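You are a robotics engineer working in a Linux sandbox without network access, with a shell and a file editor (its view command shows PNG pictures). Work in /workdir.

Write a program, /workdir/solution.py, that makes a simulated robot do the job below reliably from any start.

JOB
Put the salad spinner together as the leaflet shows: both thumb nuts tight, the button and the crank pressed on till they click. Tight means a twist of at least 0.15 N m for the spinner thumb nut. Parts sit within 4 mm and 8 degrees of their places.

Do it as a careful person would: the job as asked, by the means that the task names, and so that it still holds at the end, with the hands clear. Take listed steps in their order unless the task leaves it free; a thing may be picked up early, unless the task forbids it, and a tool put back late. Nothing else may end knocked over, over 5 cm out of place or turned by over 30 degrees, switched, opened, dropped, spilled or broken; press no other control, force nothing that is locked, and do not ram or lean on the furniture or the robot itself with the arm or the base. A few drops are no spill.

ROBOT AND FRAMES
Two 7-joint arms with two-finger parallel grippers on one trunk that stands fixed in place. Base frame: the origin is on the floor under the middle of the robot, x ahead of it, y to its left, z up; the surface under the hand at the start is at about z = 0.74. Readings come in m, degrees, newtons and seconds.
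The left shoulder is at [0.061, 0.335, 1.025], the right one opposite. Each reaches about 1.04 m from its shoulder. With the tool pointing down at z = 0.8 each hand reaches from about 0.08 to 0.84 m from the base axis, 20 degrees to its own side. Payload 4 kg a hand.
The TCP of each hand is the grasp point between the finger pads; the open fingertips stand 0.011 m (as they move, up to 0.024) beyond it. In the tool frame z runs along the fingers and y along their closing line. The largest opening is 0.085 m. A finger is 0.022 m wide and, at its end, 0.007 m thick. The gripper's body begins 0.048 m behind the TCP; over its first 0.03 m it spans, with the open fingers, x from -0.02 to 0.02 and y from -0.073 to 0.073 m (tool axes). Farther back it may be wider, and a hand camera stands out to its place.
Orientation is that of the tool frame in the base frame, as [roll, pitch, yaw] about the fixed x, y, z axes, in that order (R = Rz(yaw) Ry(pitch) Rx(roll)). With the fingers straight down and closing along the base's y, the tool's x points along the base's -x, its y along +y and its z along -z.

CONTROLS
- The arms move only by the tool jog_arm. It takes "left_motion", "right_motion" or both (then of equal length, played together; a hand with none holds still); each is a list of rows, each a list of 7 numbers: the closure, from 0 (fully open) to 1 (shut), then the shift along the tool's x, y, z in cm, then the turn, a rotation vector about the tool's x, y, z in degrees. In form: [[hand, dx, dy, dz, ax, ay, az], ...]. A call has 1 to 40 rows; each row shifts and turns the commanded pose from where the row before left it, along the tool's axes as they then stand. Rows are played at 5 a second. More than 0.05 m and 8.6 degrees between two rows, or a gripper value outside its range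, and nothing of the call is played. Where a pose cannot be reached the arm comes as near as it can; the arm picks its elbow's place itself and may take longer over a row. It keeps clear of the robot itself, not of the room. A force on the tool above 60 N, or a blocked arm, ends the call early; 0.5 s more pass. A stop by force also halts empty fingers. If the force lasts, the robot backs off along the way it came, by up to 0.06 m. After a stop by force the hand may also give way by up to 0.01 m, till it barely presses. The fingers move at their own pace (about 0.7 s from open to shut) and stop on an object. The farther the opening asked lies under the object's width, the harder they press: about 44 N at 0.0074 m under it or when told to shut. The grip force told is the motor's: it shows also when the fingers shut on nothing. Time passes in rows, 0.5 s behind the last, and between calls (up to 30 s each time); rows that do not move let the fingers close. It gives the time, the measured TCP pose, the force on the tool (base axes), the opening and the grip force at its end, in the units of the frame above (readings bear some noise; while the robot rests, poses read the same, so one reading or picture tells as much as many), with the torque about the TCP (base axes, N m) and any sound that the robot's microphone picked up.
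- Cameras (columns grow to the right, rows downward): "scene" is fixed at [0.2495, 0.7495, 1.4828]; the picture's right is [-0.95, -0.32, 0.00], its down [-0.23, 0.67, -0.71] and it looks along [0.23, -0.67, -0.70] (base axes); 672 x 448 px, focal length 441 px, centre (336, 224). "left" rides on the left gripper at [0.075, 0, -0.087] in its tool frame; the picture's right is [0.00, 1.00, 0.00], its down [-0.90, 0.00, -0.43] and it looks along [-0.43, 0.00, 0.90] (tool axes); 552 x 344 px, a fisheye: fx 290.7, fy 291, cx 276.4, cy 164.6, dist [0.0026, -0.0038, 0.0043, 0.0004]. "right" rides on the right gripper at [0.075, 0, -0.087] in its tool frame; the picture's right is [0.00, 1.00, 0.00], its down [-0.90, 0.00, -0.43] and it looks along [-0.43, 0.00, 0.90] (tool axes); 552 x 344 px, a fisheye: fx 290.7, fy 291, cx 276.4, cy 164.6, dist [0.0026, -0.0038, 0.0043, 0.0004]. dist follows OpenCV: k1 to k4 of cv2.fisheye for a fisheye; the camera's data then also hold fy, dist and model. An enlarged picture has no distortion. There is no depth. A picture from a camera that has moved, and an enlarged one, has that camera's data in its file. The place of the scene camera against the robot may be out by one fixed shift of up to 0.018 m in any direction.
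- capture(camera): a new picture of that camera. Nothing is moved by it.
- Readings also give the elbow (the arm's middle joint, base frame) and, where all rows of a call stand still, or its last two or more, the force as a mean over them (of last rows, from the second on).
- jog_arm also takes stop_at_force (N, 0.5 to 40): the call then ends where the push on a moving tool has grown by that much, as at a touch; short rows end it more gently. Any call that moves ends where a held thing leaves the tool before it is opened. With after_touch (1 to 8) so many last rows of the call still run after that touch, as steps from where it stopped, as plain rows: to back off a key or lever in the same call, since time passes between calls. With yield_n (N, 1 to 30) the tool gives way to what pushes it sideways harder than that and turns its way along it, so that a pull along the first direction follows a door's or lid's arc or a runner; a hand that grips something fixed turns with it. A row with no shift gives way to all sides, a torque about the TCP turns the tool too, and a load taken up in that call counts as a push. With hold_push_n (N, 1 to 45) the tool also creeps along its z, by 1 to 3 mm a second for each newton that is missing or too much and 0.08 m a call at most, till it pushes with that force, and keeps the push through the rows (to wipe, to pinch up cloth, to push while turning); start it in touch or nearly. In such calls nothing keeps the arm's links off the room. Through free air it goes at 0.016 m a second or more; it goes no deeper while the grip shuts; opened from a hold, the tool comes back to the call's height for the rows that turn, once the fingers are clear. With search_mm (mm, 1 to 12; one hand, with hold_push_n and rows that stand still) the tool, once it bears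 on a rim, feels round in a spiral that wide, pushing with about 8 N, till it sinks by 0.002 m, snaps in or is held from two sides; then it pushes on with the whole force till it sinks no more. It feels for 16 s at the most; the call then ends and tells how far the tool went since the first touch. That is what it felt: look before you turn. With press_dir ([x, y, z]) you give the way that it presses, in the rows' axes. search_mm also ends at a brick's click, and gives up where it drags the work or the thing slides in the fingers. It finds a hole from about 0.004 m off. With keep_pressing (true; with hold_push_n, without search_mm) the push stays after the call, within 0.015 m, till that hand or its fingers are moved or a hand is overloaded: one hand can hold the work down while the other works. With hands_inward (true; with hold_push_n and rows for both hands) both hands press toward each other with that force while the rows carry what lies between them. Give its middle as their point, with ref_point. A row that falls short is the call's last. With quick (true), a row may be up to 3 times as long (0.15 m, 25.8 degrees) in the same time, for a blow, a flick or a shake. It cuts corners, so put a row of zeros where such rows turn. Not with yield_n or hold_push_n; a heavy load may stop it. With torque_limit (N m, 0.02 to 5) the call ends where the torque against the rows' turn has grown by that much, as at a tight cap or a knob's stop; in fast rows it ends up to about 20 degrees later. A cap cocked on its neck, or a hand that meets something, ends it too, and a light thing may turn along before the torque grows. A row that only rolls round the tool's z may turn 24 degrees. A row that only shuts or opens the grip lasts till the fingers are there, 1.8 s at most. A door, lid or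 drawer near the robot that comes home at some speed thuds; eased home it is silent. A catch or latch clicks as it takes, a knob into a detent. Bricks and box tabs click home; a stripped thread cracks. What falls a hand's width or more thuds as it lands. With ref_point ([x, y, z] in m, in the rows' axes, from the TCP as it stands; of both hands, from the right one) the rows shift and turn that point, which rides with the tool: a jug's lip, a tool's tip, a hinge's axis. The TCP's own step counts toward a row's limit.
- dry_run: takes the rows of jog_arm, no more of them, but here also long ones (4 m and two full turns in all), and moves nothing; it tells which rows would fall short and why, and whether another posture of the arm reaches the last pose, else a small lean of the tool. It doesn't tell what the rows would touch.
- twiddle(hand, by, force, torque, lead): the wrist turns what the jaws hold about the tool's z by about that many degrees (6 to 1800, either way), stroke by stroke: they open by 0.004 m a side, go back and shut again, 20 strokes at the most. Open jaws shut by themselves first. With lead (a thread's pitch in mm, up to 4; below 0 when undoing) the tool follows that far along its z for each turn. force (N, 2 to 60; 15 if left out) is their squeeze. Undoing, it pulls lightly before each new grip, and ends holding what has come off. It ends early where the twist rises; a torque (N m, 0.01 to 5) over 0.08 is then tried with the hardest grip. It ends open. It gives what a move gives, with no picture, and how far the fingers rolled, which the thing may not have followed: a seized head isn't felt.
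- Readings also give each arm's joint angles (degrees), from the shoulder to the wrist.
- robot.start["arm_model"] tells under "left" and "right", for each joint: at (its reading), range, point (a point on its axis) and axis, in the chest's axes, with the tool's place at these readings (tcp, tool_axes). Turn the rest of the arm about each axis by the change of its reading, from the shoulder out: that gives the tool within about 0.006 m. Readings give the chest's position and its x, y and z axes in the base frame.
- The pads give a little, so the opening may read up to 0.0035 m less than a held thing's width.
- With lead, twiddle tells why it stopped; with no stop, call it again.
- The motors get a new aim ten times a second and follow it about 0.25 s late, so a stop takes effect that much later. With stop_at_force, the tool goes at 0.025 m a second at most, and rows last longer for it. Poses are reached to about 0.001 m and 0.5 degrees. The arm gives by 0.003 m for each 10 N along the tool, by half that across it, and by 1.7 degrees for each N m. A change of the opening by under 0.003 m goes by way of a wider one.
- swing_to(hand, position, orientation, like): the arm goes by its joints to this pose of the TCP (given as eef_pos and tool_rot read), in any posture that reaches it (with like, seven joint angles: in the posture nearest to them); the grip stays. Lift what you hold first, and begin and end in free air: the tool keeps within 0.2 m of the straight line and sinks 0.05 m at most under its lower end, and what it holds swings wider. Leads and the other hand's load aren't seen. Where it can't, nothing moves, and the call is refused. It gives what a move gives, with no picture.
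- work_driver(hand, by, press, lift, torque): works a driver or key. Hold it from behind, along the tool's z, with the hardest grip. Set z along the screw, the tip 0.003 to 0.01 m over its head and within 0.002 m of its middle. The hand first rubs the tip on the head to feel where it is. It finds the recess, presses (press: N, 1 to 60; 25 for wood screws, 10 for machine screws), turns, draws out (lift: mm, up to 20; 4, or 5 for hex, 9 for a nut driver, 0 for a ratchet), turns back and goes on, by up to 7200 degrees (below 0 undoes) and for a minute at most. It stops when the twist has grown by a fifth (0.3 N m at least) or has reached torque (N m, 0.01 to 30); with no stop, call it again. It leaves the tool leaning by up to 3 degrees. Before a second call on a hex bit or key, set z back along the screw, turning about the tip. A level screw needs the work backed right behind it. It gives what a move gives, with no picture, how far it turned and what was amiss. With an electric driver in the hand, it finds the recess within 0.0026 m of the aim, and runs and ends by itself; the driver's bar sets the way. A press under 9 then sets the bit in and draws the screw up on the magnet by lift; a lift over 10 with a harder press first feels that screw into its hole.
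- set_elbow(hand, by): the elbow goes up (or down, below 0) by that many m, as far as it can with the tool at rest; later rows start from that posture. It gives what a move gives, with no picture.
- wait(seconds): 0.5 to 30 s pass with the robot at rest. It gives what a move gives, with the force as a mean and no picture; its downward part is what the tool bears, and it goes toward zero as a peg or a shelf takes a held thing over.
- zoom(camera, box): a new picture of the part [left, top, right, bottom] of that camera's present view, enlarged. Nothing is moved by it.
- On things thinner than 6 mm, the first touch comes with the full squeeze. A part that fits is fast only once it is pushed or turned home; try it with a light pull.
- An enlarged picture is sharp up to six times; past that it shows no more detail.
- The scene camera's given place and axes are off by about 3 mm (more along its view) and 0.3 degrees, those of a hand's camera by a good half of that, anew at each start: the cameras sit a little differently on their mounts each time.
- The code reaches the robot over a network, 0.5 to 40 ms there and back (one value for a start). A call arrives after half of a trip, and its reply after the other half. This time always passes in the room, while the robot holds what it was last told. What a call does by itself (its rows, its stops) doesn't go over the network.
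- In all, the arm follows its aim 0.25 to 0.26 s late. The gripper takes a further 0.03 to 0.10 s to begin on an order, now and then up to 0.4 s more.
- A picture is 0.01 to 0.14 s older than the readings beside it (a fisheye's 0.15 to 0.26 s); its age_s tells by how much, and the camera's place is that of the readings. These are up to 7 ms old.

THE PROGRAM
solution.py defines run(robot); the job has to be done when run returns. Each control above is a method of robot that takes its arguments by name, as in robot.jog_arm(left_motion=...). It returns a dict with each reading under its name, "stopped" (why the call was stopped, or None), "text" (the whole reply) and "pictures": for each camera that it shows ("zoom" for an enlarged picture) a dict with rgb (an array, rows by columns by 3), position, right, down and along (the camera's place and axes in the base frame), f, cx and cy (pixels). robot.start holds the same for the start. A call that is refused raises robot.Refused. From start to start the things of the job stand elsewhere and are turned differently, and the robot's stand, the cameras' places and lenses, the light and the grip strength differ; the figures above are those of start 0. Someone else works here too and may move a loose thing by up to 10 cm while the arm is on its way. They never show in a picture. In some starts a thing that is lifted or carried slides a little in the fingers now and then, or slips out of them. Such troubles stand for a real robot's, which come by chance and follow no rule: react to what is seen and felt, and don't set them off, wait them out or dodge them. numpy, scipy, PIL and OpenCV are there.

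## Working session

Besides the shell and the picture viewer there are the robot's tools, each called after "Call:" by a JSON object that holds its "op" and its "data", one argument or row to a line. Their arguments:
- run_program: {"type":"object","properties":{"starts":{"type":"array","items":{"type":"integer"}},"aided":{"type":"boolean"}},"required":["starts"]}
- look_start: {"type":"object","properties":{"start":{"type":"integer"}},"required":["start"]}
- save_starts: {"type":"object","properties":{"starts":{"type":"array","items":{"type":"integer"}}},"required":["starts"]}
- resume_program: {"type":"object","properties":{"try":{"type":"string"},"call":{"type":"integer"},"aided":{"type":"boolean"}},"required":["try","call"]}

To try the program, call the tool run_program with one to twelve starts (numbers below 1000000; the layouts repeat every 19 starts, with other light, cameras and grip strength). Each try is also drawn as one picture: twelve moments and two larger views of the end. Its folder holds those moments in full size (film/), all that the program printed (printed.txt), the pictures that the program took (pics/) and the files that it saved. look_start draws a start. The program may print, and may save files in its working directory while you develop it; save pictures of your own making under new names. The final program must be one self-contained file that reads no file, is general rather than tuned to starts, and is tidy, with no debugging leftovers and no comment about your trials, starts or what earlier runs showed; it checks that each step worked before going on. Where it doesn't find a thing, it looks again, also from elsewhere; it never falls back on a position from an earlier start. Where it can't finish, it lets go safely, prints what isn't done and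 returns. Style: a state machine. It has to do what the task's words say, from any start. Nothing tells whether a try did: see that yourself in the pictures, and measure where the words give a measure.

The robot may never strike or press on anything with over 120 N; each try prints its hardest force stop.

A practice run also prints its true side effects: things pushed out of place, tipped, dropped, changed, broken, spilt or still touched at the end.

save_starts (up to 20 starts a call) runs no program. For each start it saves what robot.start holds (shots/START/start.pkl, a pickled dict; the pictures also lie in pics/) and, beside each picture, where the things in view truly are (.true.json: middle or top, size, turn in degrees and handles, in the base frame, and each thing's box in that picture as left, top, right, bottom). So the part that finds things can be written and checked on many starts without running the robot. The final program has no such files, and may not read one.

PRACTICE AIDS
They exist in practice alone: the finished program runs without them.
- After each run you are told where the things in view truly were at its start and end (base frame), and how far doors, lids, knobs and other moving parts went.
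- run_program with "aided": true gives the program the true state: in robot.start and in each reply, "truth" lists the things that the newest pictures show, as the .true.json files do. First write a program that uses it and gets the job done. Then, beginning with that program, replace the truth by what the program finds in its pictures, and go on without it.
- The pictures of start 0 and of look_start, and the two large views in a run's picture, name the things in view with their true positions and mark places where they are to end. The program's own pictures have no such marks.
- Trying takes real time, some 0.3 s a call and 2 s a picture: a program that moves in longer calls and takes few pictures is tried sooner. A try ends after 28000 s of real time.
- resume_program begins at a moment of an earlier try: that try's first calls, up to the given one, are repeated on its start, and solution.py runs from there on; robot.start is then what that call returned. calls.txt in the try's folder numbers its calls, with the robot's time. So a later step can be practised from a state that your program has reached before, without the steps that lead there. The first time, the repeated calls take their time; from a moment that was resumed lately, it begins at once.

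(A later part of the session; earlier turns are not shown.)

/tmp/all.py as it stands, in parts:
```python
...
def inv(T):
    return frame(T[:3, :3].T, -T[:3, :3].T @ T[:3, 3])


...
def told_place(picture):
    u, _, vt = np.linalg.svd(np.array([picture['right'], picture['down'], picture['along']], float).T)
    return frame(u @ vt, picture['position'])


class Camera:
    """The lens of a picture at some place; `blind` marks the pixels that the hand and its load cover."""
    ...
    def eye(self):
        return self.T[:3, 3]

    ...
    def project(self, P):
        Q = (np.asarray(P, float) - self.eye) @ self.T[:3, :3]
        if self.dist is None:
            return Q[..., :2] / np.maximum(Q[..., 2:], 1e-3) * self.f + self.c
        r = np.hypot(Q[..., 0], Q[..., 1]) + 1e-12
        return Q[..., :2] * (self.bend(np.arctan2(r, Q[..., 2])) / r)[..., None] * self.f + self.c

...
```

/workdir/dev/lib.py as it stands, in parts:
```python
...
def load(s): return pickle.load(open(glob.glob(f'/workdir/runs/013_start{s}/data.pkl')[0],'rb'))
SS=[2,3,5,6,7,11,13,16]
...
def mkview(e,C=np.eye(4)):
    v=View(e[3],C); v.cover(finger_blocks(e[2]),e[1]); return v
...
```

```bash
cd /workdir/dev; cat x1.py x2.py x6.py x8.py; grep -n "" ../runs/012_start0/log.txt | tail -5 | cut -c1-200
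```

```text
import pickle
LOG=open('log.txt','w',buffering=1)
def say(*a): print(*a,file=LOG)
np.set_printoptions(precision=1,suppress=True,linewidth=200)
TR={}
def log(arm,r):
    if 'truth' in r:
        TR.clear()
        for t in r['truth']: TR.setdefault(t['name'],[]).append(t)
    extra=[l for l in r['text'].split('\n') if not l.startswith(('left_','right_','chest','time','left joints','right joints'))]
    l,y=lean_and_yaw(arm.T[:3,:3])
    say(' ',r['time'],arm.side[0],arm.p*1e3,'yaw%.1f'%y,np.degrees(l[:2]),'F',arm.force,'Mz',arm.moment[2],'gap%.1f'%(arm.gap*1e3),arm.squeeze,'w%.0f'%arm.winding,'el',np.round(arm.elbow*100).astype(int),' '.join(extra)[:260])
def travel(a,T,z=.93):
    A=a.aim; up=frame(A[:3,:3],[A[0,3],A[1,3],max(A[2,3],z)]); B=frame(T[:3,:3],[T[0,3],T[1,3],max(T[2,3],z)])
    a.play(a.straight(A,up)+a.wound(up,B,a.winding)+a.straight(B,T))
def snap(robot,a,P,size,name):
    if not a.at_rest: a.wait()
    c=frame(np.array([[0,1,0],[-.902,0,-.4315],[-.4315,0,.902]]).T,[.075,0,-.087]); C=a.T@c
    v=View(dict(pickle.load(open('/workdir/shots/0/start.pkl','rb'))['pictures'][a.side],position=C[:3,3],right=C[:3,0],down=C[:3,1],along=C[:3,2]))
    u,w=v.project(np.array(P)); s=min(171,max(46,size/2*v.scale(np.array(P)))); u=np.clip(u,s,552-s);w=np.clip(w,s,344-s)
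    r=robot.zoom(camera=a.side,box=[int(u-s),int(w-s),int(u-s)+int(2*s),int(w-s)+int(2*s)]); z=r['pictures']['zoom']
    pickle.dump(z,open(name+'.pkl','wb')); cv2.imwrite(name+'.png',z['rgb'][...,::-1])
def truth(robot,n,i=0,cam='scene'):
    r=robot.capture(camera=cam); t=[t for t in r['truth'] if t['name']==n][i]; say('TRUTH',t); return t
def pick(a,xy,ztip,yaw,w):
    a.closure=1-(w+.012)/.085
    T=frame(tool_down(yaw),[xy[0],xy[1],ztip+reach_of_tips(w)])
    travel(a,shifted(T,[0,0,.03]),.95); a.settle(shifted(T,[0,0,.03]),tries=1); a.move(shifted(a.aim,[0,0,-.03]),.005,stop_at_force=5); a.set_gap(0)
    return a.T.copy()
def insert(a,xy,zfrom,zto,yaw,f=6):
    T=frame(tool_down(yaw),[xy[0],xy[1],zfrom]); travel(a,T,.95); a.settle(T)
    return a.move(shifted(a.aim,[0,0,zto-zfrom]),.001,stop_at_force=f)
def release(a,w):
    a.set_gap(w); a.move(shifted(a.aim,[0,0,.1]))
import pickle
def run(robot):
    L,R=Arm(robot,'left',log),Arm(robot,'right',log); T0={k:np.array(v[0]['centre']) for k,v in TR.items()}
    travel(R,frame(tool_down(-100),[.42,-.36,1.02])); R.raise_elbow()
    travel(L,frame(tool_down(90),[.42,.3,1.02])); L.raise_elbow()
    bowl=np.array([.3833,-.0748])
    def under(name):
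        travel(L,frame(tool_down(90),[.5,.08,1.12]),1.0)
        Rr=about(UP,90)@about([0,1,0],-75)@DOWN; P=L.p+[0,0,-.035]
        c=np.array([.075,0,-.087]); al=Rr@np.array([-.4315,0,.902])
        R.play(R.wound(R.aim,frame(Rr,P-al*.3-Rr@c),R.winding)) 
        snap(robot,R,P,.06 if name=='bush' else .2,'under_'+name)
        travel(R,frame(tool_down(-100),[.42,-.36,1.02])); R.raise_elbow()
    say('BUSH'); G=pick(L,[.3979,.4025],.747,90,.016); L.move(shifted(L.aim,[0,0,.05])); snap(robot,L,L.p-[0,0,.022],.04,'hand_bush')
    h=G[2,3]-.74
    travel(L,frame(tool_down(90),[*bowl,.80])); snap(robot,L,[*bowl,.765],.05,'over_pin')
    insert_low=lambda a,xy,z0,z1,yaw,f=6:(a.move(frame(tool_down(yaw),[*xy,z0])),a.settle(frame(tool_down(yaw),[*xy,z0])),a.move(shifted(a.aim,[0,0,z1-z0]),.001,stop_at_force=f))
    insert_low(L,bowl,.76+h,.735+h,90); say('foot',L.p[2]-h); release(L,.026); truth(robot,'pivot bush')
    say('BASKET'); G=pick(L,[.615,.2956],.7525,90,.028); h=G[2,3]-.748; L.move(shifted(L.aim,[0,0,.05])); snap(robot,L,L.p-[0,0,.022],.1,'hand_basket')
    insert(L,bowl,.765+h,.735+h,90); say('foot',L.p[2]-h); release(L,.036); truth(robot,'spinner basket')
    say('DISC'); G=pick(L,[.376,.1465],.767,90,.009); h=G[2,3]-.748; L.move(shifted(L.aim,[0,0,.05])); snap(robot,L,L.p-[0,0,.022],.1,'hand_disc')
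    insert(L,bowl,.83+h,.81+h,90); say('foot',L.p[2]-h); release(L,.03); t=truth(robot,'drive disc')
    travel(L,frame(tool_down(90),[.42,.36,1.02]))
    say('LID'); lid=frame(about(UP,-89.85),[.5316,-.2944,.748]); post=apply(lid,[.013,.017,0])
    G=pick(R,post,.7615,-89.85+90+0,.009) if False else None
    G=pick(R,post,.7615,180.15,.009); rel=inv(lid)@G; R.move(shifted(R.aim,[0,0,.05])); snap(robot,R,R.p-[0,0,.022],.1,'hand_lid')
    B=frame(about(UP,-90),[.3843,-.0748,.853]); X=B@rel; h=X[2,3]-.853
    insert(R,X[:2,3],X[2,3],.825+h,180); say('foot',R.p[2]-h); snap(robot,R,R.p-[0,0,.022],.1,'set_lid'); release(R,.018); truth(robot,'spinner lid')
    snap(robot,R,[*bowl,.85],.2,'lid_on')
import sys,os,time; sys.path.insert(0,'/workdir/dev')
import ba
COV=dict(x0=-67,x1=79,w=26,h=23,a=3.65,s1=-56,s2x=13,s2y=17,b=4.85,kx=-24,c=6,q2=54)
def run(robot):
    os.system('(top -b -n1 | head -15) > top.txt')
    L,R=Arm(robot,'left',log),Arm(robot,'right',log); L.closure=1
    def tr(*ns):
        r=robot.capture(camera='scene')
        say('   T',[(t['name'][-5:],t['centre'],t['yaw'],t['tilt'],t['foot_top_z'][0]) for t in r['truth'] if any(n in t['name'] for n in ns) and t['centre'][2]>.77]); return {t['name']:t for t in r['truth']}
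    for lim in (.15,.25,.4):
        L.play([L.aim]*3,hold_push_n=25)
        L.play([L.aim@frame(about(UP,3*k)) for k in range(1,21)],hold_push_n=25,torque_limit=lim); L.wait()
        t=tr('nut','lid','bowl','cover')
        L.move(L.aim@frame(about(UP,-2)))
    release(L,.034); t=tr('nut','lid','bowl','cover')['spinner lid']
    def cover(a,C,tag):
        lid=frame(about(UP,t['yaw']),[*t['centre'][:2],.833]); fs=[]
        for k,yaw in enumerate((90,150) if a is L else (180,-120)):
            travel(a,frame(tool_down(yaw),[*t['centre'][:2],.94])); snap(robot,a,apply(lid,[.006,0,.033]),.16,f'{tag}{k}'); fs.append(f'{tag}{k}.pkl')
        T=ba.ba('cover',dict(COV),[],fs,shifted(lid,[0,0,.011]),pickle.load(open('/workdir/dev/'+C,'rb')),False,False,show=False)[0]; say(T[:3,3]*1e3,heading(T[:3,0])); return T
    def press(a,h,z0):
        for f in (6,12,20,30,40):
            a.move(shifted(a.aim,[0,0,-.016]),.001,stop_at_force=f); say('foot',f,a.p[2]-h)
    T=cover(L,'Cl.pk','covL')
    say('BUTTON'); G=pick(L,[.4955,.2924],.748+.005,90,.016); h=G[2,3]-.748
    L.move(shifted(L.aim,[0,0,.05])); snap(robot,L,L.p-[0,0,.022],.05,'hand_button')
    P=apply(T,[-.024,0,0]); X=frame(tool_down(0+75+90),[*P[:2],.883+h]); travel(L,X,.95); L.settle(X,tries=2); press(L,h,0)
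    release(L,.024); snap(robot,L,P+[0,0,.03],.1,'on_button'); t=tr('button','plunger','lid')['spinner lid']
    travel(L,frame(tool_down(90),[.42,.36,1.02]))
    T=cover(R,'Cr.pk','covR')
    say('CRANK'); K=frame(about(UP,79.1)@about([0,1,0],21.2),[.488,-.5522,.7439]); G=K@frame(DOWN,[0,0,.006+.024]); R.closure=1-.031/.085
    travel(R,G@frame(None,[0,0,-.04]),.95); R.settle(R.aim,tries=1); R.move(R.aim@frame(None,[0,0,.04]),.005,stop_at_force=5); R.set_gap(0)
    R.move(shifted(R.aim,[0,0,.05])); snap(robot,R,apply(R.T,[0,0,.022]),.1,'hand_crank')
    P=apply(T,[.054,0,0]); X=frame(tool_down(heading(-T[:3,1])),[*P[:2],.887+.03]); travel(R,X,.95); R.settle(X,tries=2); press(R,.03,0)
    release(R,.03); snap(robot,R,P+[0,0,.03],.15,'on_crank'); tr('crank','lid')
def run(robot):
    L,R=Arm(robot,'left',lambda a,r:0),Arm(robot,'right',lambda a,r:0)
    def go(a,T): a.play(a.wound(a.aim,T,a.winding,.048))
    go(R,frame(tool_down(180),[.35,-.34,1.06])); R.raise_elbow(); go(L,frame(tool_down(180),[.4,.3,1.06])); L.raise_elbow()
    rng=np.random.default_rng(1)
    e=lambda a,T:np.r_[(a.p-T[:3,3])*1e3]
    for k in range(8):
        T=frame(tool_down(rng.uniform(90,240)),[rng.uniform(.38,.56),rng.uniform(-.05,.15),.92]); o=[]
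        go(L,shifted(T,[0,0,.05])); L.move(shifted(T,[0,0,.012]),.015); o.append(e(L,shifted(T,[0,0,.012])))
        for z in (.008,.004,0):
            miss=-o[-1]*1e-3; miss[2]=-.004
            L.move(shifted(L.aim,miss*[1,1,1] if k%2 else miss*[.6,.6,1]),.002); o.append(e(L,shifted(T,[0,0,z])))
        L.move(shifted(L.aim,[0,0,-.004]),.0012,stop_at_force=5); o.append(e(L,shifted(T,[0,0,-.004])))
        L.move(shifted(L.aim,[0,0,-.012]),.0015,stop_at_force=5); o.append(e(L,shifted(T,[0,0,-.016]))); L.wait(); o.append(e(L,shifted(T,[0,0,-.016])))
        say(k,*[x[:2] for x in o],o[-1][2].round(1))
    L.log=R.log=log
    say('UNREACH'); A=frame(tool_down(180),[.5,.5,1.2]); go(L,A); L.move(shifted(A,[.3,0,0])); L.move(A); L.aim=L.T; go(L,frame(tool_down(90),[.42,.3,1.1]))
    for bx,by in ((.384,-.075),(.55,.1)):
        lid=frame(about(UP,-90),[bx,by,.833+.07]); d=lid[:3,:3]@[-np.sin(np.radians(60)),0,-.5]; y=lid[:3,1]
        for sg in (1,):
            H=frame(np.c_[np.cross(sg*y,d),sg*y,d],apply(lid,[.062,0,.030])-d*.02); say('HOLD',H[:3,0],np.round(R.posture(H),2),R.strain(H))
            if H[2,0]>0: H=H@frame(about(UP,180)); say('HOLD',H[:3,0],np.round(R.posture(H),2),R.strain(H))
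        R.closure=1-.052/.085; go(R,shifted(H,[0,0,.06])); R.move(H)
        L.closure=1-.031/.085; P=apply(lid,[.013,.017,.064]); b=heading(P-L.shoulder)
        go(L,frame(tool_down(b+180),P+[0,0,.05])); L.move(shifted(L.aim,[0,0,-.05]))
        for w0,w1 in ((180,290),(290,70),(70,180)): L.play([frame(tool_down(b+w),P) for w in np.linspace(w0,w1,11)[1:]]); log(R,R.take(L.reply)) if 0 else R.take(L.reply)
        go(L,frame(tool_down(90),[.42,.36,1.1])); go(R,frame(tool_down(180),[.35,-.34,1.1])); R.raise_elbow()
81:foot 40 0.8669
82:  504.9 r [ 337.6 -116.   896.8] yaw149.6 [ 0.071 -0.274] F [ 0.2 -0.3  0.2] Mz 0.03 gap29.9 0.1 w124 el [ 14 -22 142] 
83:  506.1 r [ 336.2 -116.3  983. ] yaw149.7 [-0.202 -0.345] F [-0.2 -0.2 -0.2] Mz -0.01 gap29.9 0.0 w117 el [ 10 -27 144] 
84:  507.1 r [ 336.2 -116.4  982.6] yaw149.7 [-0.238 -0.209] F [-0.7  0.5  0.1] Mz 0.0 gap29.9 0.0 w118 el [ 10 -27 144] 
85:   T [('r lid', [0.363, -0.069, 0.856], -121.0, 0, 0.833), (' gear', [0.336, -0.116, 0.863], 159.0, 0, 0.843), ('crank', [0.317, -0.105, 0.892], -119.0, 0, 0.869)]
```

```bash
cd /workdir/dev; python3 - <<'E'
from lib import *
np.set_printoptions(precision=3,suppress=True,linewidth=200)
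d=load(2); print(d['start'].keys()); print({k:v for k,v in d['start'].items() if k not in('text','truth','arm_model')})
for s in SS:
    d=load(s)
    for k in (0,6):
        e=d['survey'][k]; M=inv(e[1])@told_place(e[3]); print(s,e[0],M[:3,3],M[:3,2],e[3]['f'],e[3]['cx'],e[3]['cy'],e[3]['rgb'].shape,end=' | ')
    print()
t,got=d['looks'][0]; print({k:(v if k!='rgb' else v.shape) for k,v in got[0][3].items()})
t,got=d['looks'][1]; print({k:(v if k!='rgb' else v.shape) for k,v in got[0][3].items()})
E
head -c 1500 ../runs/012_start0/calls.txt
```

```text
dict_keys(['stopped', 'text', 'time', 'left_eef_pos', 'left_tool_rot', 'left_force', 'left_moment', 'left_finger_gap', 'left_gripper_force', 'left_joint angles', 'left_elbow', 'right_eef_pos', 'right_tool_rot', 'right_force', 'right_moment', 'right_finger_gap', 'right_gripper_force', 'right_joint angles', 'right_elbow', 'chest position', 'chest axes', 'truth', 'arm_model'])
{'stopped': None, 'time': 0.0, 'left_eef_pos': [0.5246, 0.3442, 1.0165], 'left_tool_rot': [-180.0, 0.1, -179.9], 'left_force': [1.2, -0.2, 0.2], 'left_moment': [-0.01, -0.01, 0.02], 'left_finger_gap': 0.0849, 'left_gripper_force': 0.1, 'left_joint angles': [-41.6, 45.4, -81.0, 81.8, 44.7, 89.3, 143.7], 'left_elbow': [0.2778, 0.532, 1.327], 'right_eef_pos': [0.4532, -0.0774, 1.1162], 'right_tool_rot': [-180.0, 0.0, 180.0], 'right_force': [-0.1, 0.2, 0.2], 'right_moment': [-0.01, -0.01, 0.03], 'right_finger_gap': 0.0851, 'right_gripper_force': 0.1, 'right_joint angles': [23.5, 22.2, -14.8, 66.6, 5.5, 91.8, 142.9], 'right_elbow': [0.2075, -0.2714, 1.4137], 'chest position': [0.0, -0.0001, 1.0248], 'chest axes': [[1.0, 0.0, 0.0], [0.0, 1.0, 0.0], [0.0, 0.0, 1.0]]}
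2 left [ 0.074 -0.    -0.086] [-0.43  -0.001  0.903] 290.7 276.4 164.6 (344, 552, 3) | 2 right [ 0.075  0.    -0.087] [-0.43  -0.001  0.903] 290.7 276.4 164.6 (344, 552, 3) | 
3 left [ 0.075 -0.001 -0.086] [-0.432  0.001  0.902] 290.7 276.4 164.6 (344, 552, 3) | 3 right [ 0.075 -0.    -0.087] [-0.431  0.001  0.902] 290.7 276.4 164.6 (344, 552, 3) | 
5 left [ 0.074  0.    -0.086] [-0.429 -0.001  0.903] 290.7 276.4 164.6 (344, 552, 3) | 5 right [ 0.075 -0.    -0.088] [-0.43  -0.     0.903] 290.7 276.4 164.6 (344, 552, 3) | 
6 left [ 0.074  0.001 -0.086] [-0.43   0.001  0.903] 290.7 276.4 164.6 (344, 552, 3) | 6 right [ 0.076 -0.    -0.088] [-0.43   0.     0.903] 290.7 276.4 164.6 (344, 552, 3) | 
7 left [ 0.075 -0.001 -0.086] [-0.431 -0.001  0.902] 290.7 276.4 164.6 (344, 552, 3) | 7 right [ 0.075  0.001 -0.088] [-0.431 -0.001  0.902] 290.7 276.4 164.6 (344, 552, 3) | 
11 left [ 0.075 -0.001 -0.086] [-0.43   0.     0.903] 290.7 276.4 164.6 (344, 552, 3) | 11 right [ 0.076  0.    -0.088] [-0.43  -0.001  0.903] 290.7 276.4 164.6 (344, 552, 3) | 
13 left [ 0.076  0.001 -0.086] [-0.43   0.     0.903] 290.7 276.4 164.6 (344, 552, 3) | 13 right [ 0.075 -0.    -0.088] [-0.429  0.001  0.904] 290.7 276.4 164.6 (344, 552, 3) | 
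16 left [ 0.076  0.    -0.087] [-0.43   0.     0.903] 290.7 276.4 164.6 (344, 552, 3) | 16 right [ 0.075 -0.    -0.087] [-0.43   0.     0.903] 290.7 276.4 164.6 (344, 552, 3) | 
{'position': array([0.383, 0.108, 1.125]), 'right': array([ 0.003, -1.   ,  0.002]), 'down': array([-0.902, -0.002,  0.432]), 'along': array([-0.432, -0.003, -0.902]), 'f': 1544.4, 'cx': -152.7, 'cy': 536.3, 'age_s': 0.184, 'rgb': (552, 552, 3)}
{'position': array([0.351, 0.08 , 1.147]), 'right': array([-0.001, -1.   ,  0.002]), 'down': array([-0.991,  0.002,  0.136]), 'along': array([-0.136, -0.001, -0.991]), 'f': 938.1, 'cx': 559.7, 'cy': 447.0, 'age_s': 0.175, 'rgb': (552, 552, 3)}
1 3.6 s jog_arm
2 5.4 s set_elbow
3 8.7 s jog_arm
4 9.5 s set_elbow
5 12.7 s jog_arm
6 13.7 s wait
7 14.4 s jog_arm
8 16.3 s jog_arm
9 17.4 s jog_arm
10 18.4 s jog_arm
11 19.4 s wait
12 19.4 s zoom
13 24.0 s jog_arm
14 25.0 s wait
15 25.0 s zoom
16 25.8 s jog_arm
17 26.8 s wait
18 27.5 s jog_arm
19 28.5 s wait
20 29.2 s jog_arm
21 30.2 s wait
22 30.9 s jog_arm
23 35.5 s jog_arm
24 36.4 s jog_arm
25 37.5 s jog_arm
26 37.5 s capture
27 41.9 s jog_arm
28 42.9 s wait
29 43.6 s jog_arm
30 45.5 s jog_arm
31 46.7 s jog_arm
32 47.6 s jog_arm
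33 48.6 s wait
34 48.6 s zoom
35 53.2 s jog_arm
36 54.2 s wait
37 54.9 s jog_arm
38 55.9 s wait
39 56.6 s jog_arm
40 57.6 s wait
41 58.4 s jog_arm
42 63.5 s jog_arm
43 64.5 s jog_arm
44 65.6 s jog_arm
45 65.6 s capture
46 68.7 s jog_arm
47 69.7 s wait
48 70.5 s jog_arm
49 72.4 s jog_arm
50 73.3 s jog_arm
51 74.2 s jog_arm
52 75.2 s wait
53 75.2 s zoom
54 78.4 s jog_arm
55 79.4 s wait
56 80.2 s jog_arm
57 81.2 s wait
58 81.9 s jog_arm
59 82.9 s wait
60 83.6 s jog_arm
61 87.3 s jog_arm
62 88.2 s jog_arm
63 89.3 s jog_arm
64 89.3 s capture
65 92.7 s jog_arm
66 97.0 s jog_arm
67 98.0 s wait
68 98.7 s jog_arm
69 100.7 s jog_arm
70 101.8 s jog_arm
71 102.7 s jog_arm
72 103.7 s wait
73 103.7 s zoom
74 107.0 s jog_arm
75 108.0 s wait
76 108.8 s jog_arm
77 109.8 s wait
78 110.5 s jog_arm
79 111.5 s wait
80 112.2 s jog_arm
81 117.6 s jog_arm
82 118.6 s wait
83 118.6 s zoom
84 119.6 s jog_arm
85 120.7 s jog_arm
86 120.8 s capture
87 121.8 s wait
88 122.5 s 
```

```bash
cd /workdir/dev; python3 - <<'E'
from lib import *
np.set_printoptions(precision=2,suppress=True,linewidth=200)
seen={}
for s in SS:
    d=load(s); pic=d['survey'][0][3]
    for t,got in d['looks']:
        for e in got:
            v=mkview(e); full=Camera(pic,v.T); P=np.array(t['centre']); uv=full.project(P)
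            lo=(np.array([0,0])-v.c)/v.f; hi=(np.array([v.width,v.height])-v.c)/v.f
            k=(int(round(uv[0]/25)*25),int(round(uv[1]/20)*20),int(np.clip(max(t['size'])*.62*290.7/(v.eye[2]-P[2]),46,171))//25)
            seen.setdefault(k,(uv,v.project(P),lo,hi,v.rgb.shape[:2],int(np.clip(max(t['size'])*.62*290.7/(v.eye[2]-P[2]),46,171))))
for k in sorted(seen): print(*seen[k])
E
```

```text
[123.67  60.95] [312.91 319.92] [-0.9  -0.71] [-0.38 -0.19] (552, 552) 46
[161.2   81.69] [ 96.34 410.81] [-0.5  -0.61] [-0.09 -0.2 ] (552, 552) 46
[163.3   80.03] [107.55 402.73] [-0.5  -0.61] [-0.09 -0.2 ] (552, 552) 46
[184.25 112.47] [199.63 249.68] [-0.46 -0.35] [-0.1   0.01] (552, 552) 46
[181.72 112.24] [243.62 272.7 ] [-0.61 -0.49] [-0.    0.12] (552, 552) 80
[164.69 137.51] [167.61 359.58] [-0.57 -0.45] [-0.02  0.09] (552, 552) 71
[162.58 137.54] [197.67 350.12] [-0.66 -0.54] [0.03 0.16] (552, 552) 88
[201.92  60.27] [309.83 310.2 ] [-0.5  -0.61] [-0.09 -0.2 ] (552, 552) 46
[199.28 121.27] [288.78 301.68] [-0.46 -0.35] [-0.1   0.01] (552, 552) 46
[202.5  120.75] [313.33 301.72] [-0.57 -0.45] [-0.02  0.09] (552, 552) 71
[201.23 119.09] [310.81 296.93] [-0.6  -0.48] [-0.01  0.11] (552, 552) 77
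[235.82 136.07] [ 44.51 379.88] [-0.17 -0.32] [0.16 0.01] (552, 552) 46
[258.33 111.64] [225.09 268.93] [-0.33 -0.5 ] [0.33 0.15] (552, 552) 91
[275.84  60.62] [277.25 302.24] [-0.19 -0.57] [ 0.18 -0.2 ] (552, 552) 46
[276.57 120.38] [281.39 289.3 ] [-0.17 -0.32] [0.16 0.01] (552, 552) 46
[276.   118.61] [277.39 285.21] [-0.25 -0.42] [0.25 0.09] (552, 552) 70
[274.96 119.27] [273.87 291.83] [-0.33 -0.5 ] [0.33 0.15] (552, 552) 86
[305.23  77.79] [ 16.1  411.97] [ 0.09 -0.61] [ 0.5 -0.2] (552, 552) 46
[307.93 137.24] [ 18.13 392.24] [ 0.1  -0.35] [0.46 0.01] (552, 552) 46
[307.09 135.7 ] [ 85.98 357.75] [ 0.02 -0.45] [0.57 0.09] (552, 552) 71
[307.42 138.2 ] [114.03 355.61] [-0.03 -0.53] [0.66 0.16] (552, 552) 84
[333.76  49.7 ] [164.37 256.5 ] [ 0.09 -0.61] [ 0.5 -0.2] (552, 552) 46
[335.97 111.83] [174.1  251.29] [ 0.1  -0.35] [0.46 0.01] (552, 552) 46
[333.35 111.74] [185.08 274.64] [-0.   -0.49] [0.6  0.12] (552, 552) 76
[349.5   59.39] [243.35 305.21] [ 0.09 -0.61] [ 0.5 -0.2] (552, 552) 46
[350.2  121.15] [253.32 301.04] [ 0.1  -0.35] [0.46 0.01] (552, 552) 46
[350.59 120.12] [245.32 299.32] [ 0.02 -0.45] [0.57 0.09] (552, 552) 71
[352.44 119.49] [249.47 298.  ] [ 0.01 -0.48] [0.59 0.11] (552, 552) 77
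[351.62 176.15] [255.7  276.44] [ 0.03 -0.22] [0.54 0.3 ] (552, 552) 70
[387.63  74.27] [ 42.9  397.86] [ 0.38 -0.71] [ 0.9  -0.19] (552, 552) 46
[411.79 111.52] [168.65 293.27] [ 0.22 -0.69] [1.16 0.24] (552, 552) 86
[425.54  61.49] [228.39 323.3 ] [ 0.38 -0.71] [ 0.9  -0.19] (552, 552) 46
[425.48 120.37] [237.92 302.48] [ 0.37 -0.42] [0.83 0.04] (552, 552) 46
[426.72 119.41] [224.97 303.44] [ 0.29 -0.55] [0.99 0.14] (552, 552) 67
[426.64 120.24] [206.74 311.1 ] [ 0.22 -0.69] [1.16 0.24] (552, 552) 91
```

```bash
cd /workdir/runs; cut -c1-210 012_start0/log.txt | grep -n -E "BUTTON|CRANK|foot|snap|stop|Stop" | sed 's/\[ *[-0-9. ]*\] F/F/' | tail -32; cut -c1-250 011_start0/log.txt | sed 's/\[ *[-0-9. ]*\] F/F/' | tail -22; cat ../dev/x5.py
```

```text
4:  391.2 l [385.4 -19.6 893. ] yaw-176.7 F [-0.2  0.7  0.4] Mz -0.01 gap24.7 43.6 w215 el [ 16  12 138] stopped in row 3 (left hand): the torque grew by the amount asked; the commanded pose is no
9:  395.1 l [388.2 -20.7 892.6] yaw-175.9 F [-1.4  0.4  0.4] Mz -0.05 gap24.7 44.0 w216 el [ 17  12 138] stopped in row 2 (left hand): the torque grew by the amount asked; the commanded pose is no
14:  403.1 l [392.6 -22.5 891.2] yaw150.2 F [-0.9  0.1  0.5] Mz -0.02 gap25.1 43.6 w187 el [ 18  14 138] stopped in row 13 (left hand): the torque grew by the amount asked; the commanded pose is no
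26:BUTTON
39:  436.4 l [372.3 -53.1 901.3] yaw164.6 F [ 0.3 -0.1  1.1] Mz 0.01 gap16.5 43.8 w198 el [ 15  10 137] stopped in row 17 (left hand): the force on the tool changed by as much as was asked; the com
40:foot 6 0.8723
41:  439.1 l [372.7 -53.1 900. ] yaw164.6 F [0.2 0.9 0.8] Mz 0.0 gap16.5 43.7 w198 el [ 15  10 137] heard: snap stopped in row 11 (left hand): the force on the tool changed by as much as was asked;
42:foot 12 0.871
43:  442.5 l [373.  -53.1 899.9] yaw164.6 F [0.3 1.1 2.6] Mz 0.01 gap16.5 44.0 w198 el [ 15  10 137] stopped in row 15 (left hand): the force on the tool changed by as much as was asked; the comman
44:foot 20 0.8709
46:foot 30 0.8705999999999999
48:foot 40 0.8674
59:CRANK
73:foot 6 0.8723
74:  493.0 r [ 336.7 -116.5  898.6] yaw149.7 F [1.1 0.4 1. ] Mz -0.01 gap19.1 43.8 w124 el [ 13 -22 142] heard: snap stopped in row 11 (right hand): the force on the tool changed by as much as was 
75:foot 12 0.8685999999999999
76:  495.8 r [ 336.7 -116.8  898.3] yaw149.7 F [-0.4 -0.2  1.7] Mz -0.01 gap19.1 43.9 w124 el [ 14 -22 142] stopped in row 11 (right hand): the force on the tool changed by as much as was asked; th
77:foot 20 0.8683
78:  499.6 r [ 337.1 -116.8  898.3] yaw149.8 F [-1.1  0.   1.2] Mz 0.01 gap19.1 43.5 w123 el [ 14 -22 143] stopped in row 16 (right hand): the force on the tool changed by as much as was asked; the
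79:foot 30 0.8683
81:foot 40 0.8669
  354.3 l [383.2 -18.8 896. ] yaw-93.3 F [0.8 1.2 0. ] Mz 0.02 gap25.5 43.6 w269 el [  8   0 128] 
  358.3 l [383.5 -18.5 895.1] yaw2.4 F [ 0.  -1.1  0.8] Mz -0.02 gap25.5 43.5 w93 el [ 39  29 128] 
  359.3 l [383.4 -18.5 895.2] yaw2.5 F [-0.9  0.1 -0.5] Mz -0.05 gap31.1 0.0 w93 el [ 39  29 128] 
  363.4 l [383.3 -18.9 895. ] yaw-93.5 F [ 0.1  0.  -0.9] Mz 0.03 gap31.1 0.1 w269 el [  8   0 129] 
  364.3 l [383.2 -18.9 894.7] yaw-93.5 F [ 1.   0.7 -0.6] Mz 0.0 gap25.3 43.9 w269 el [  8   0 129] 
  368.4 l [382.7 -18.7 894.1] yaw2.3 F [0.1 0.3 0.1] Mz -0.04 gap25.3 43.7 w95 el [ 40  29 127] 
   T [(' bowl', [0.375, -0.074, 0.79], 4.0, 0, 0.74), ('r lid', [0.374, -0.074, 0.856], -98.0, 0, 0.833), ('cover', [0.373, -0.081, 0.855], -98.0, 1, 0.843), ('b nut', [0.382, -0.018, 0.875], -61.0, 0, 0.868)]
  369.3 l [382.7 -18.7 894.2] yaw2.4 F [-0.5  0.3 -0.5] Mz -0.01 gap30.8 0.0 w95 el [ 40  29 127] 
  373.2 l [382.9 -19.  894. ] yaw-93.0 F [-0.4  0.  -0.3] Mz -0.02 gap30.8 0.1 w267 el [  7  -2 127] 
  374.2 l [382.8 -19.1 893.9] yaw-93.5 F [-1.2 -0.4  0.8] Mz -0.02 gap24.9 44.1 w266 el [  7  -2 126] 
  378.2 l [383.2 -18.7 893. ] yaw2.4 F [-0.1  0.6  2. ] Mz -0.01 gap24.9 43.5 w93 el [ 39  29 128] 
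  379.1 l [383.2 -19.  892.1] yaw2.5 F [0.5 0.  0.3] Mz 0.02 gap30.9 0.0 w93 el [ 39  29 128] 
  383.2 l [383.6 -19.1 892.6] yaw-93.1 F [ 0.7 -0.4  0.1] Mz -0.02 gap30.9 0.0 w267 el [  7  -2 127] 
  384.2 l [383.2 -18.7 893. ] yaw-93.1 F [ 0.4 -0.4  0.4] Mz 0.04 gap24.7 43.9 w267 el [  7  -2 127] 
  385.7 l [383.1 -17.7 892.6] yaw-157.7 F [-1.9  0.3  0.1] Mz -0.11 gap24.7 43.6 w230 el [ 15  11 137] stopped in row 4 (left hand): the torque grew by the amount asked; the commanded pose is now the measured one
   T [(' bowl', [0.378, -0.073, 0.79], 9.0, 0, 0.74), ('r lid', [0.378, -0.073, 0.856], -95.0, 0, 0.833), ('cover', [0.377, -0.08, 0.855], -94.0, 0, 0.844), ('b nut', [0.383, -0.018, 0.874], -30.0, 0, 0.867)]
real 1797879689.8651888
  386.5 l [384.  -18.6 892.7] yaw-160.3 F [ 1.1  1.  -0.4] Mz 0.08 gap24.7 44.2 w228 el [ 15  11 137] 
  387.2 l [383.9 -18.8 892.7] yaw-163.4 F [1.1 0.4 0.3] Mz 0.05 gap24.7 44.1 w225 el [ 15  11 137] 
  387.9 l [383.4 -18.2 892.8] yaw-166.5 F [-0.3 -0.7 -0.7] Mz 0.09 gap24.7 44.3 w223 el [ 15  11 137] 
  388.6 l [383.4 -18.4 892.8] yaw-169.5 F [-0.4 -0.5 -0.9] Mz 0.07 gap24.7 43.7 w220 el [ 16  11 137] 
   T [(' bowl', [0.368, -0.072, 0.79], 2.0, 0, 0.74), ('r lid', [0.368, -0.072, 0.856], -106.0, 0, 0.833), ('cover', [0.366, -0.079, 0.855], -105.0, 0, 0.844), ('b nut', [0.383, -0.018, 0.874], -42.0, 0, 0.867)]
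import time
def run(robot):
    L,R=Arm(robot,'left',log),Arm(robot,'right',log); L.closure=1
    def tr(*ns):
        r=robot.capture(camera='scene')
        say('   T',[(t['name'][-5:],t['centre'],t['yaw'],t['tilt'],t['foot_top_z'][0]) for t in r['truth'] if any(n in t['name'] for n in ns) and t['centre'][2]>.77])
    p=L.p.copy(); z=p[2]; y0=90-L.winding+50
    def pose(y,z): return frame(tool_down(y),[p[0],p[1],z])
    # tool +z turn = clockwise from above = yaw decreasing
    hi=90+(320-L.winding); lo=hi-264
    def back(y_from):
        L.set_gap(.031); n=int(np.ceil(abs(hi-y_from)/23.5)); L.play([pose(y,z) for y in np.linspace(y_from,hi,n+1)[1:]])
    back(90)
    for k in range(14):
        L.set_gap(0); ys=np.linspace(hi,lo,13)[1:]
        st=L.play([pose(y,z-(hi-y)/360*MM) for y in ys],torque_limit=.1)
        y=hi-((hi-lean_and_yaw(L.T[:3,:3])[1]+20)%360-20); z-=(hi-y)/360*MM
        if k%3==0 or st: tr('nut','lid','bowl','cover')
        if st: break
        back(y)
    say('real',time.time())
    for k in range(4):
        L.move(L.aim@frame(about(UP,3)));
    tr('nut','lid','bowl','cover')
```

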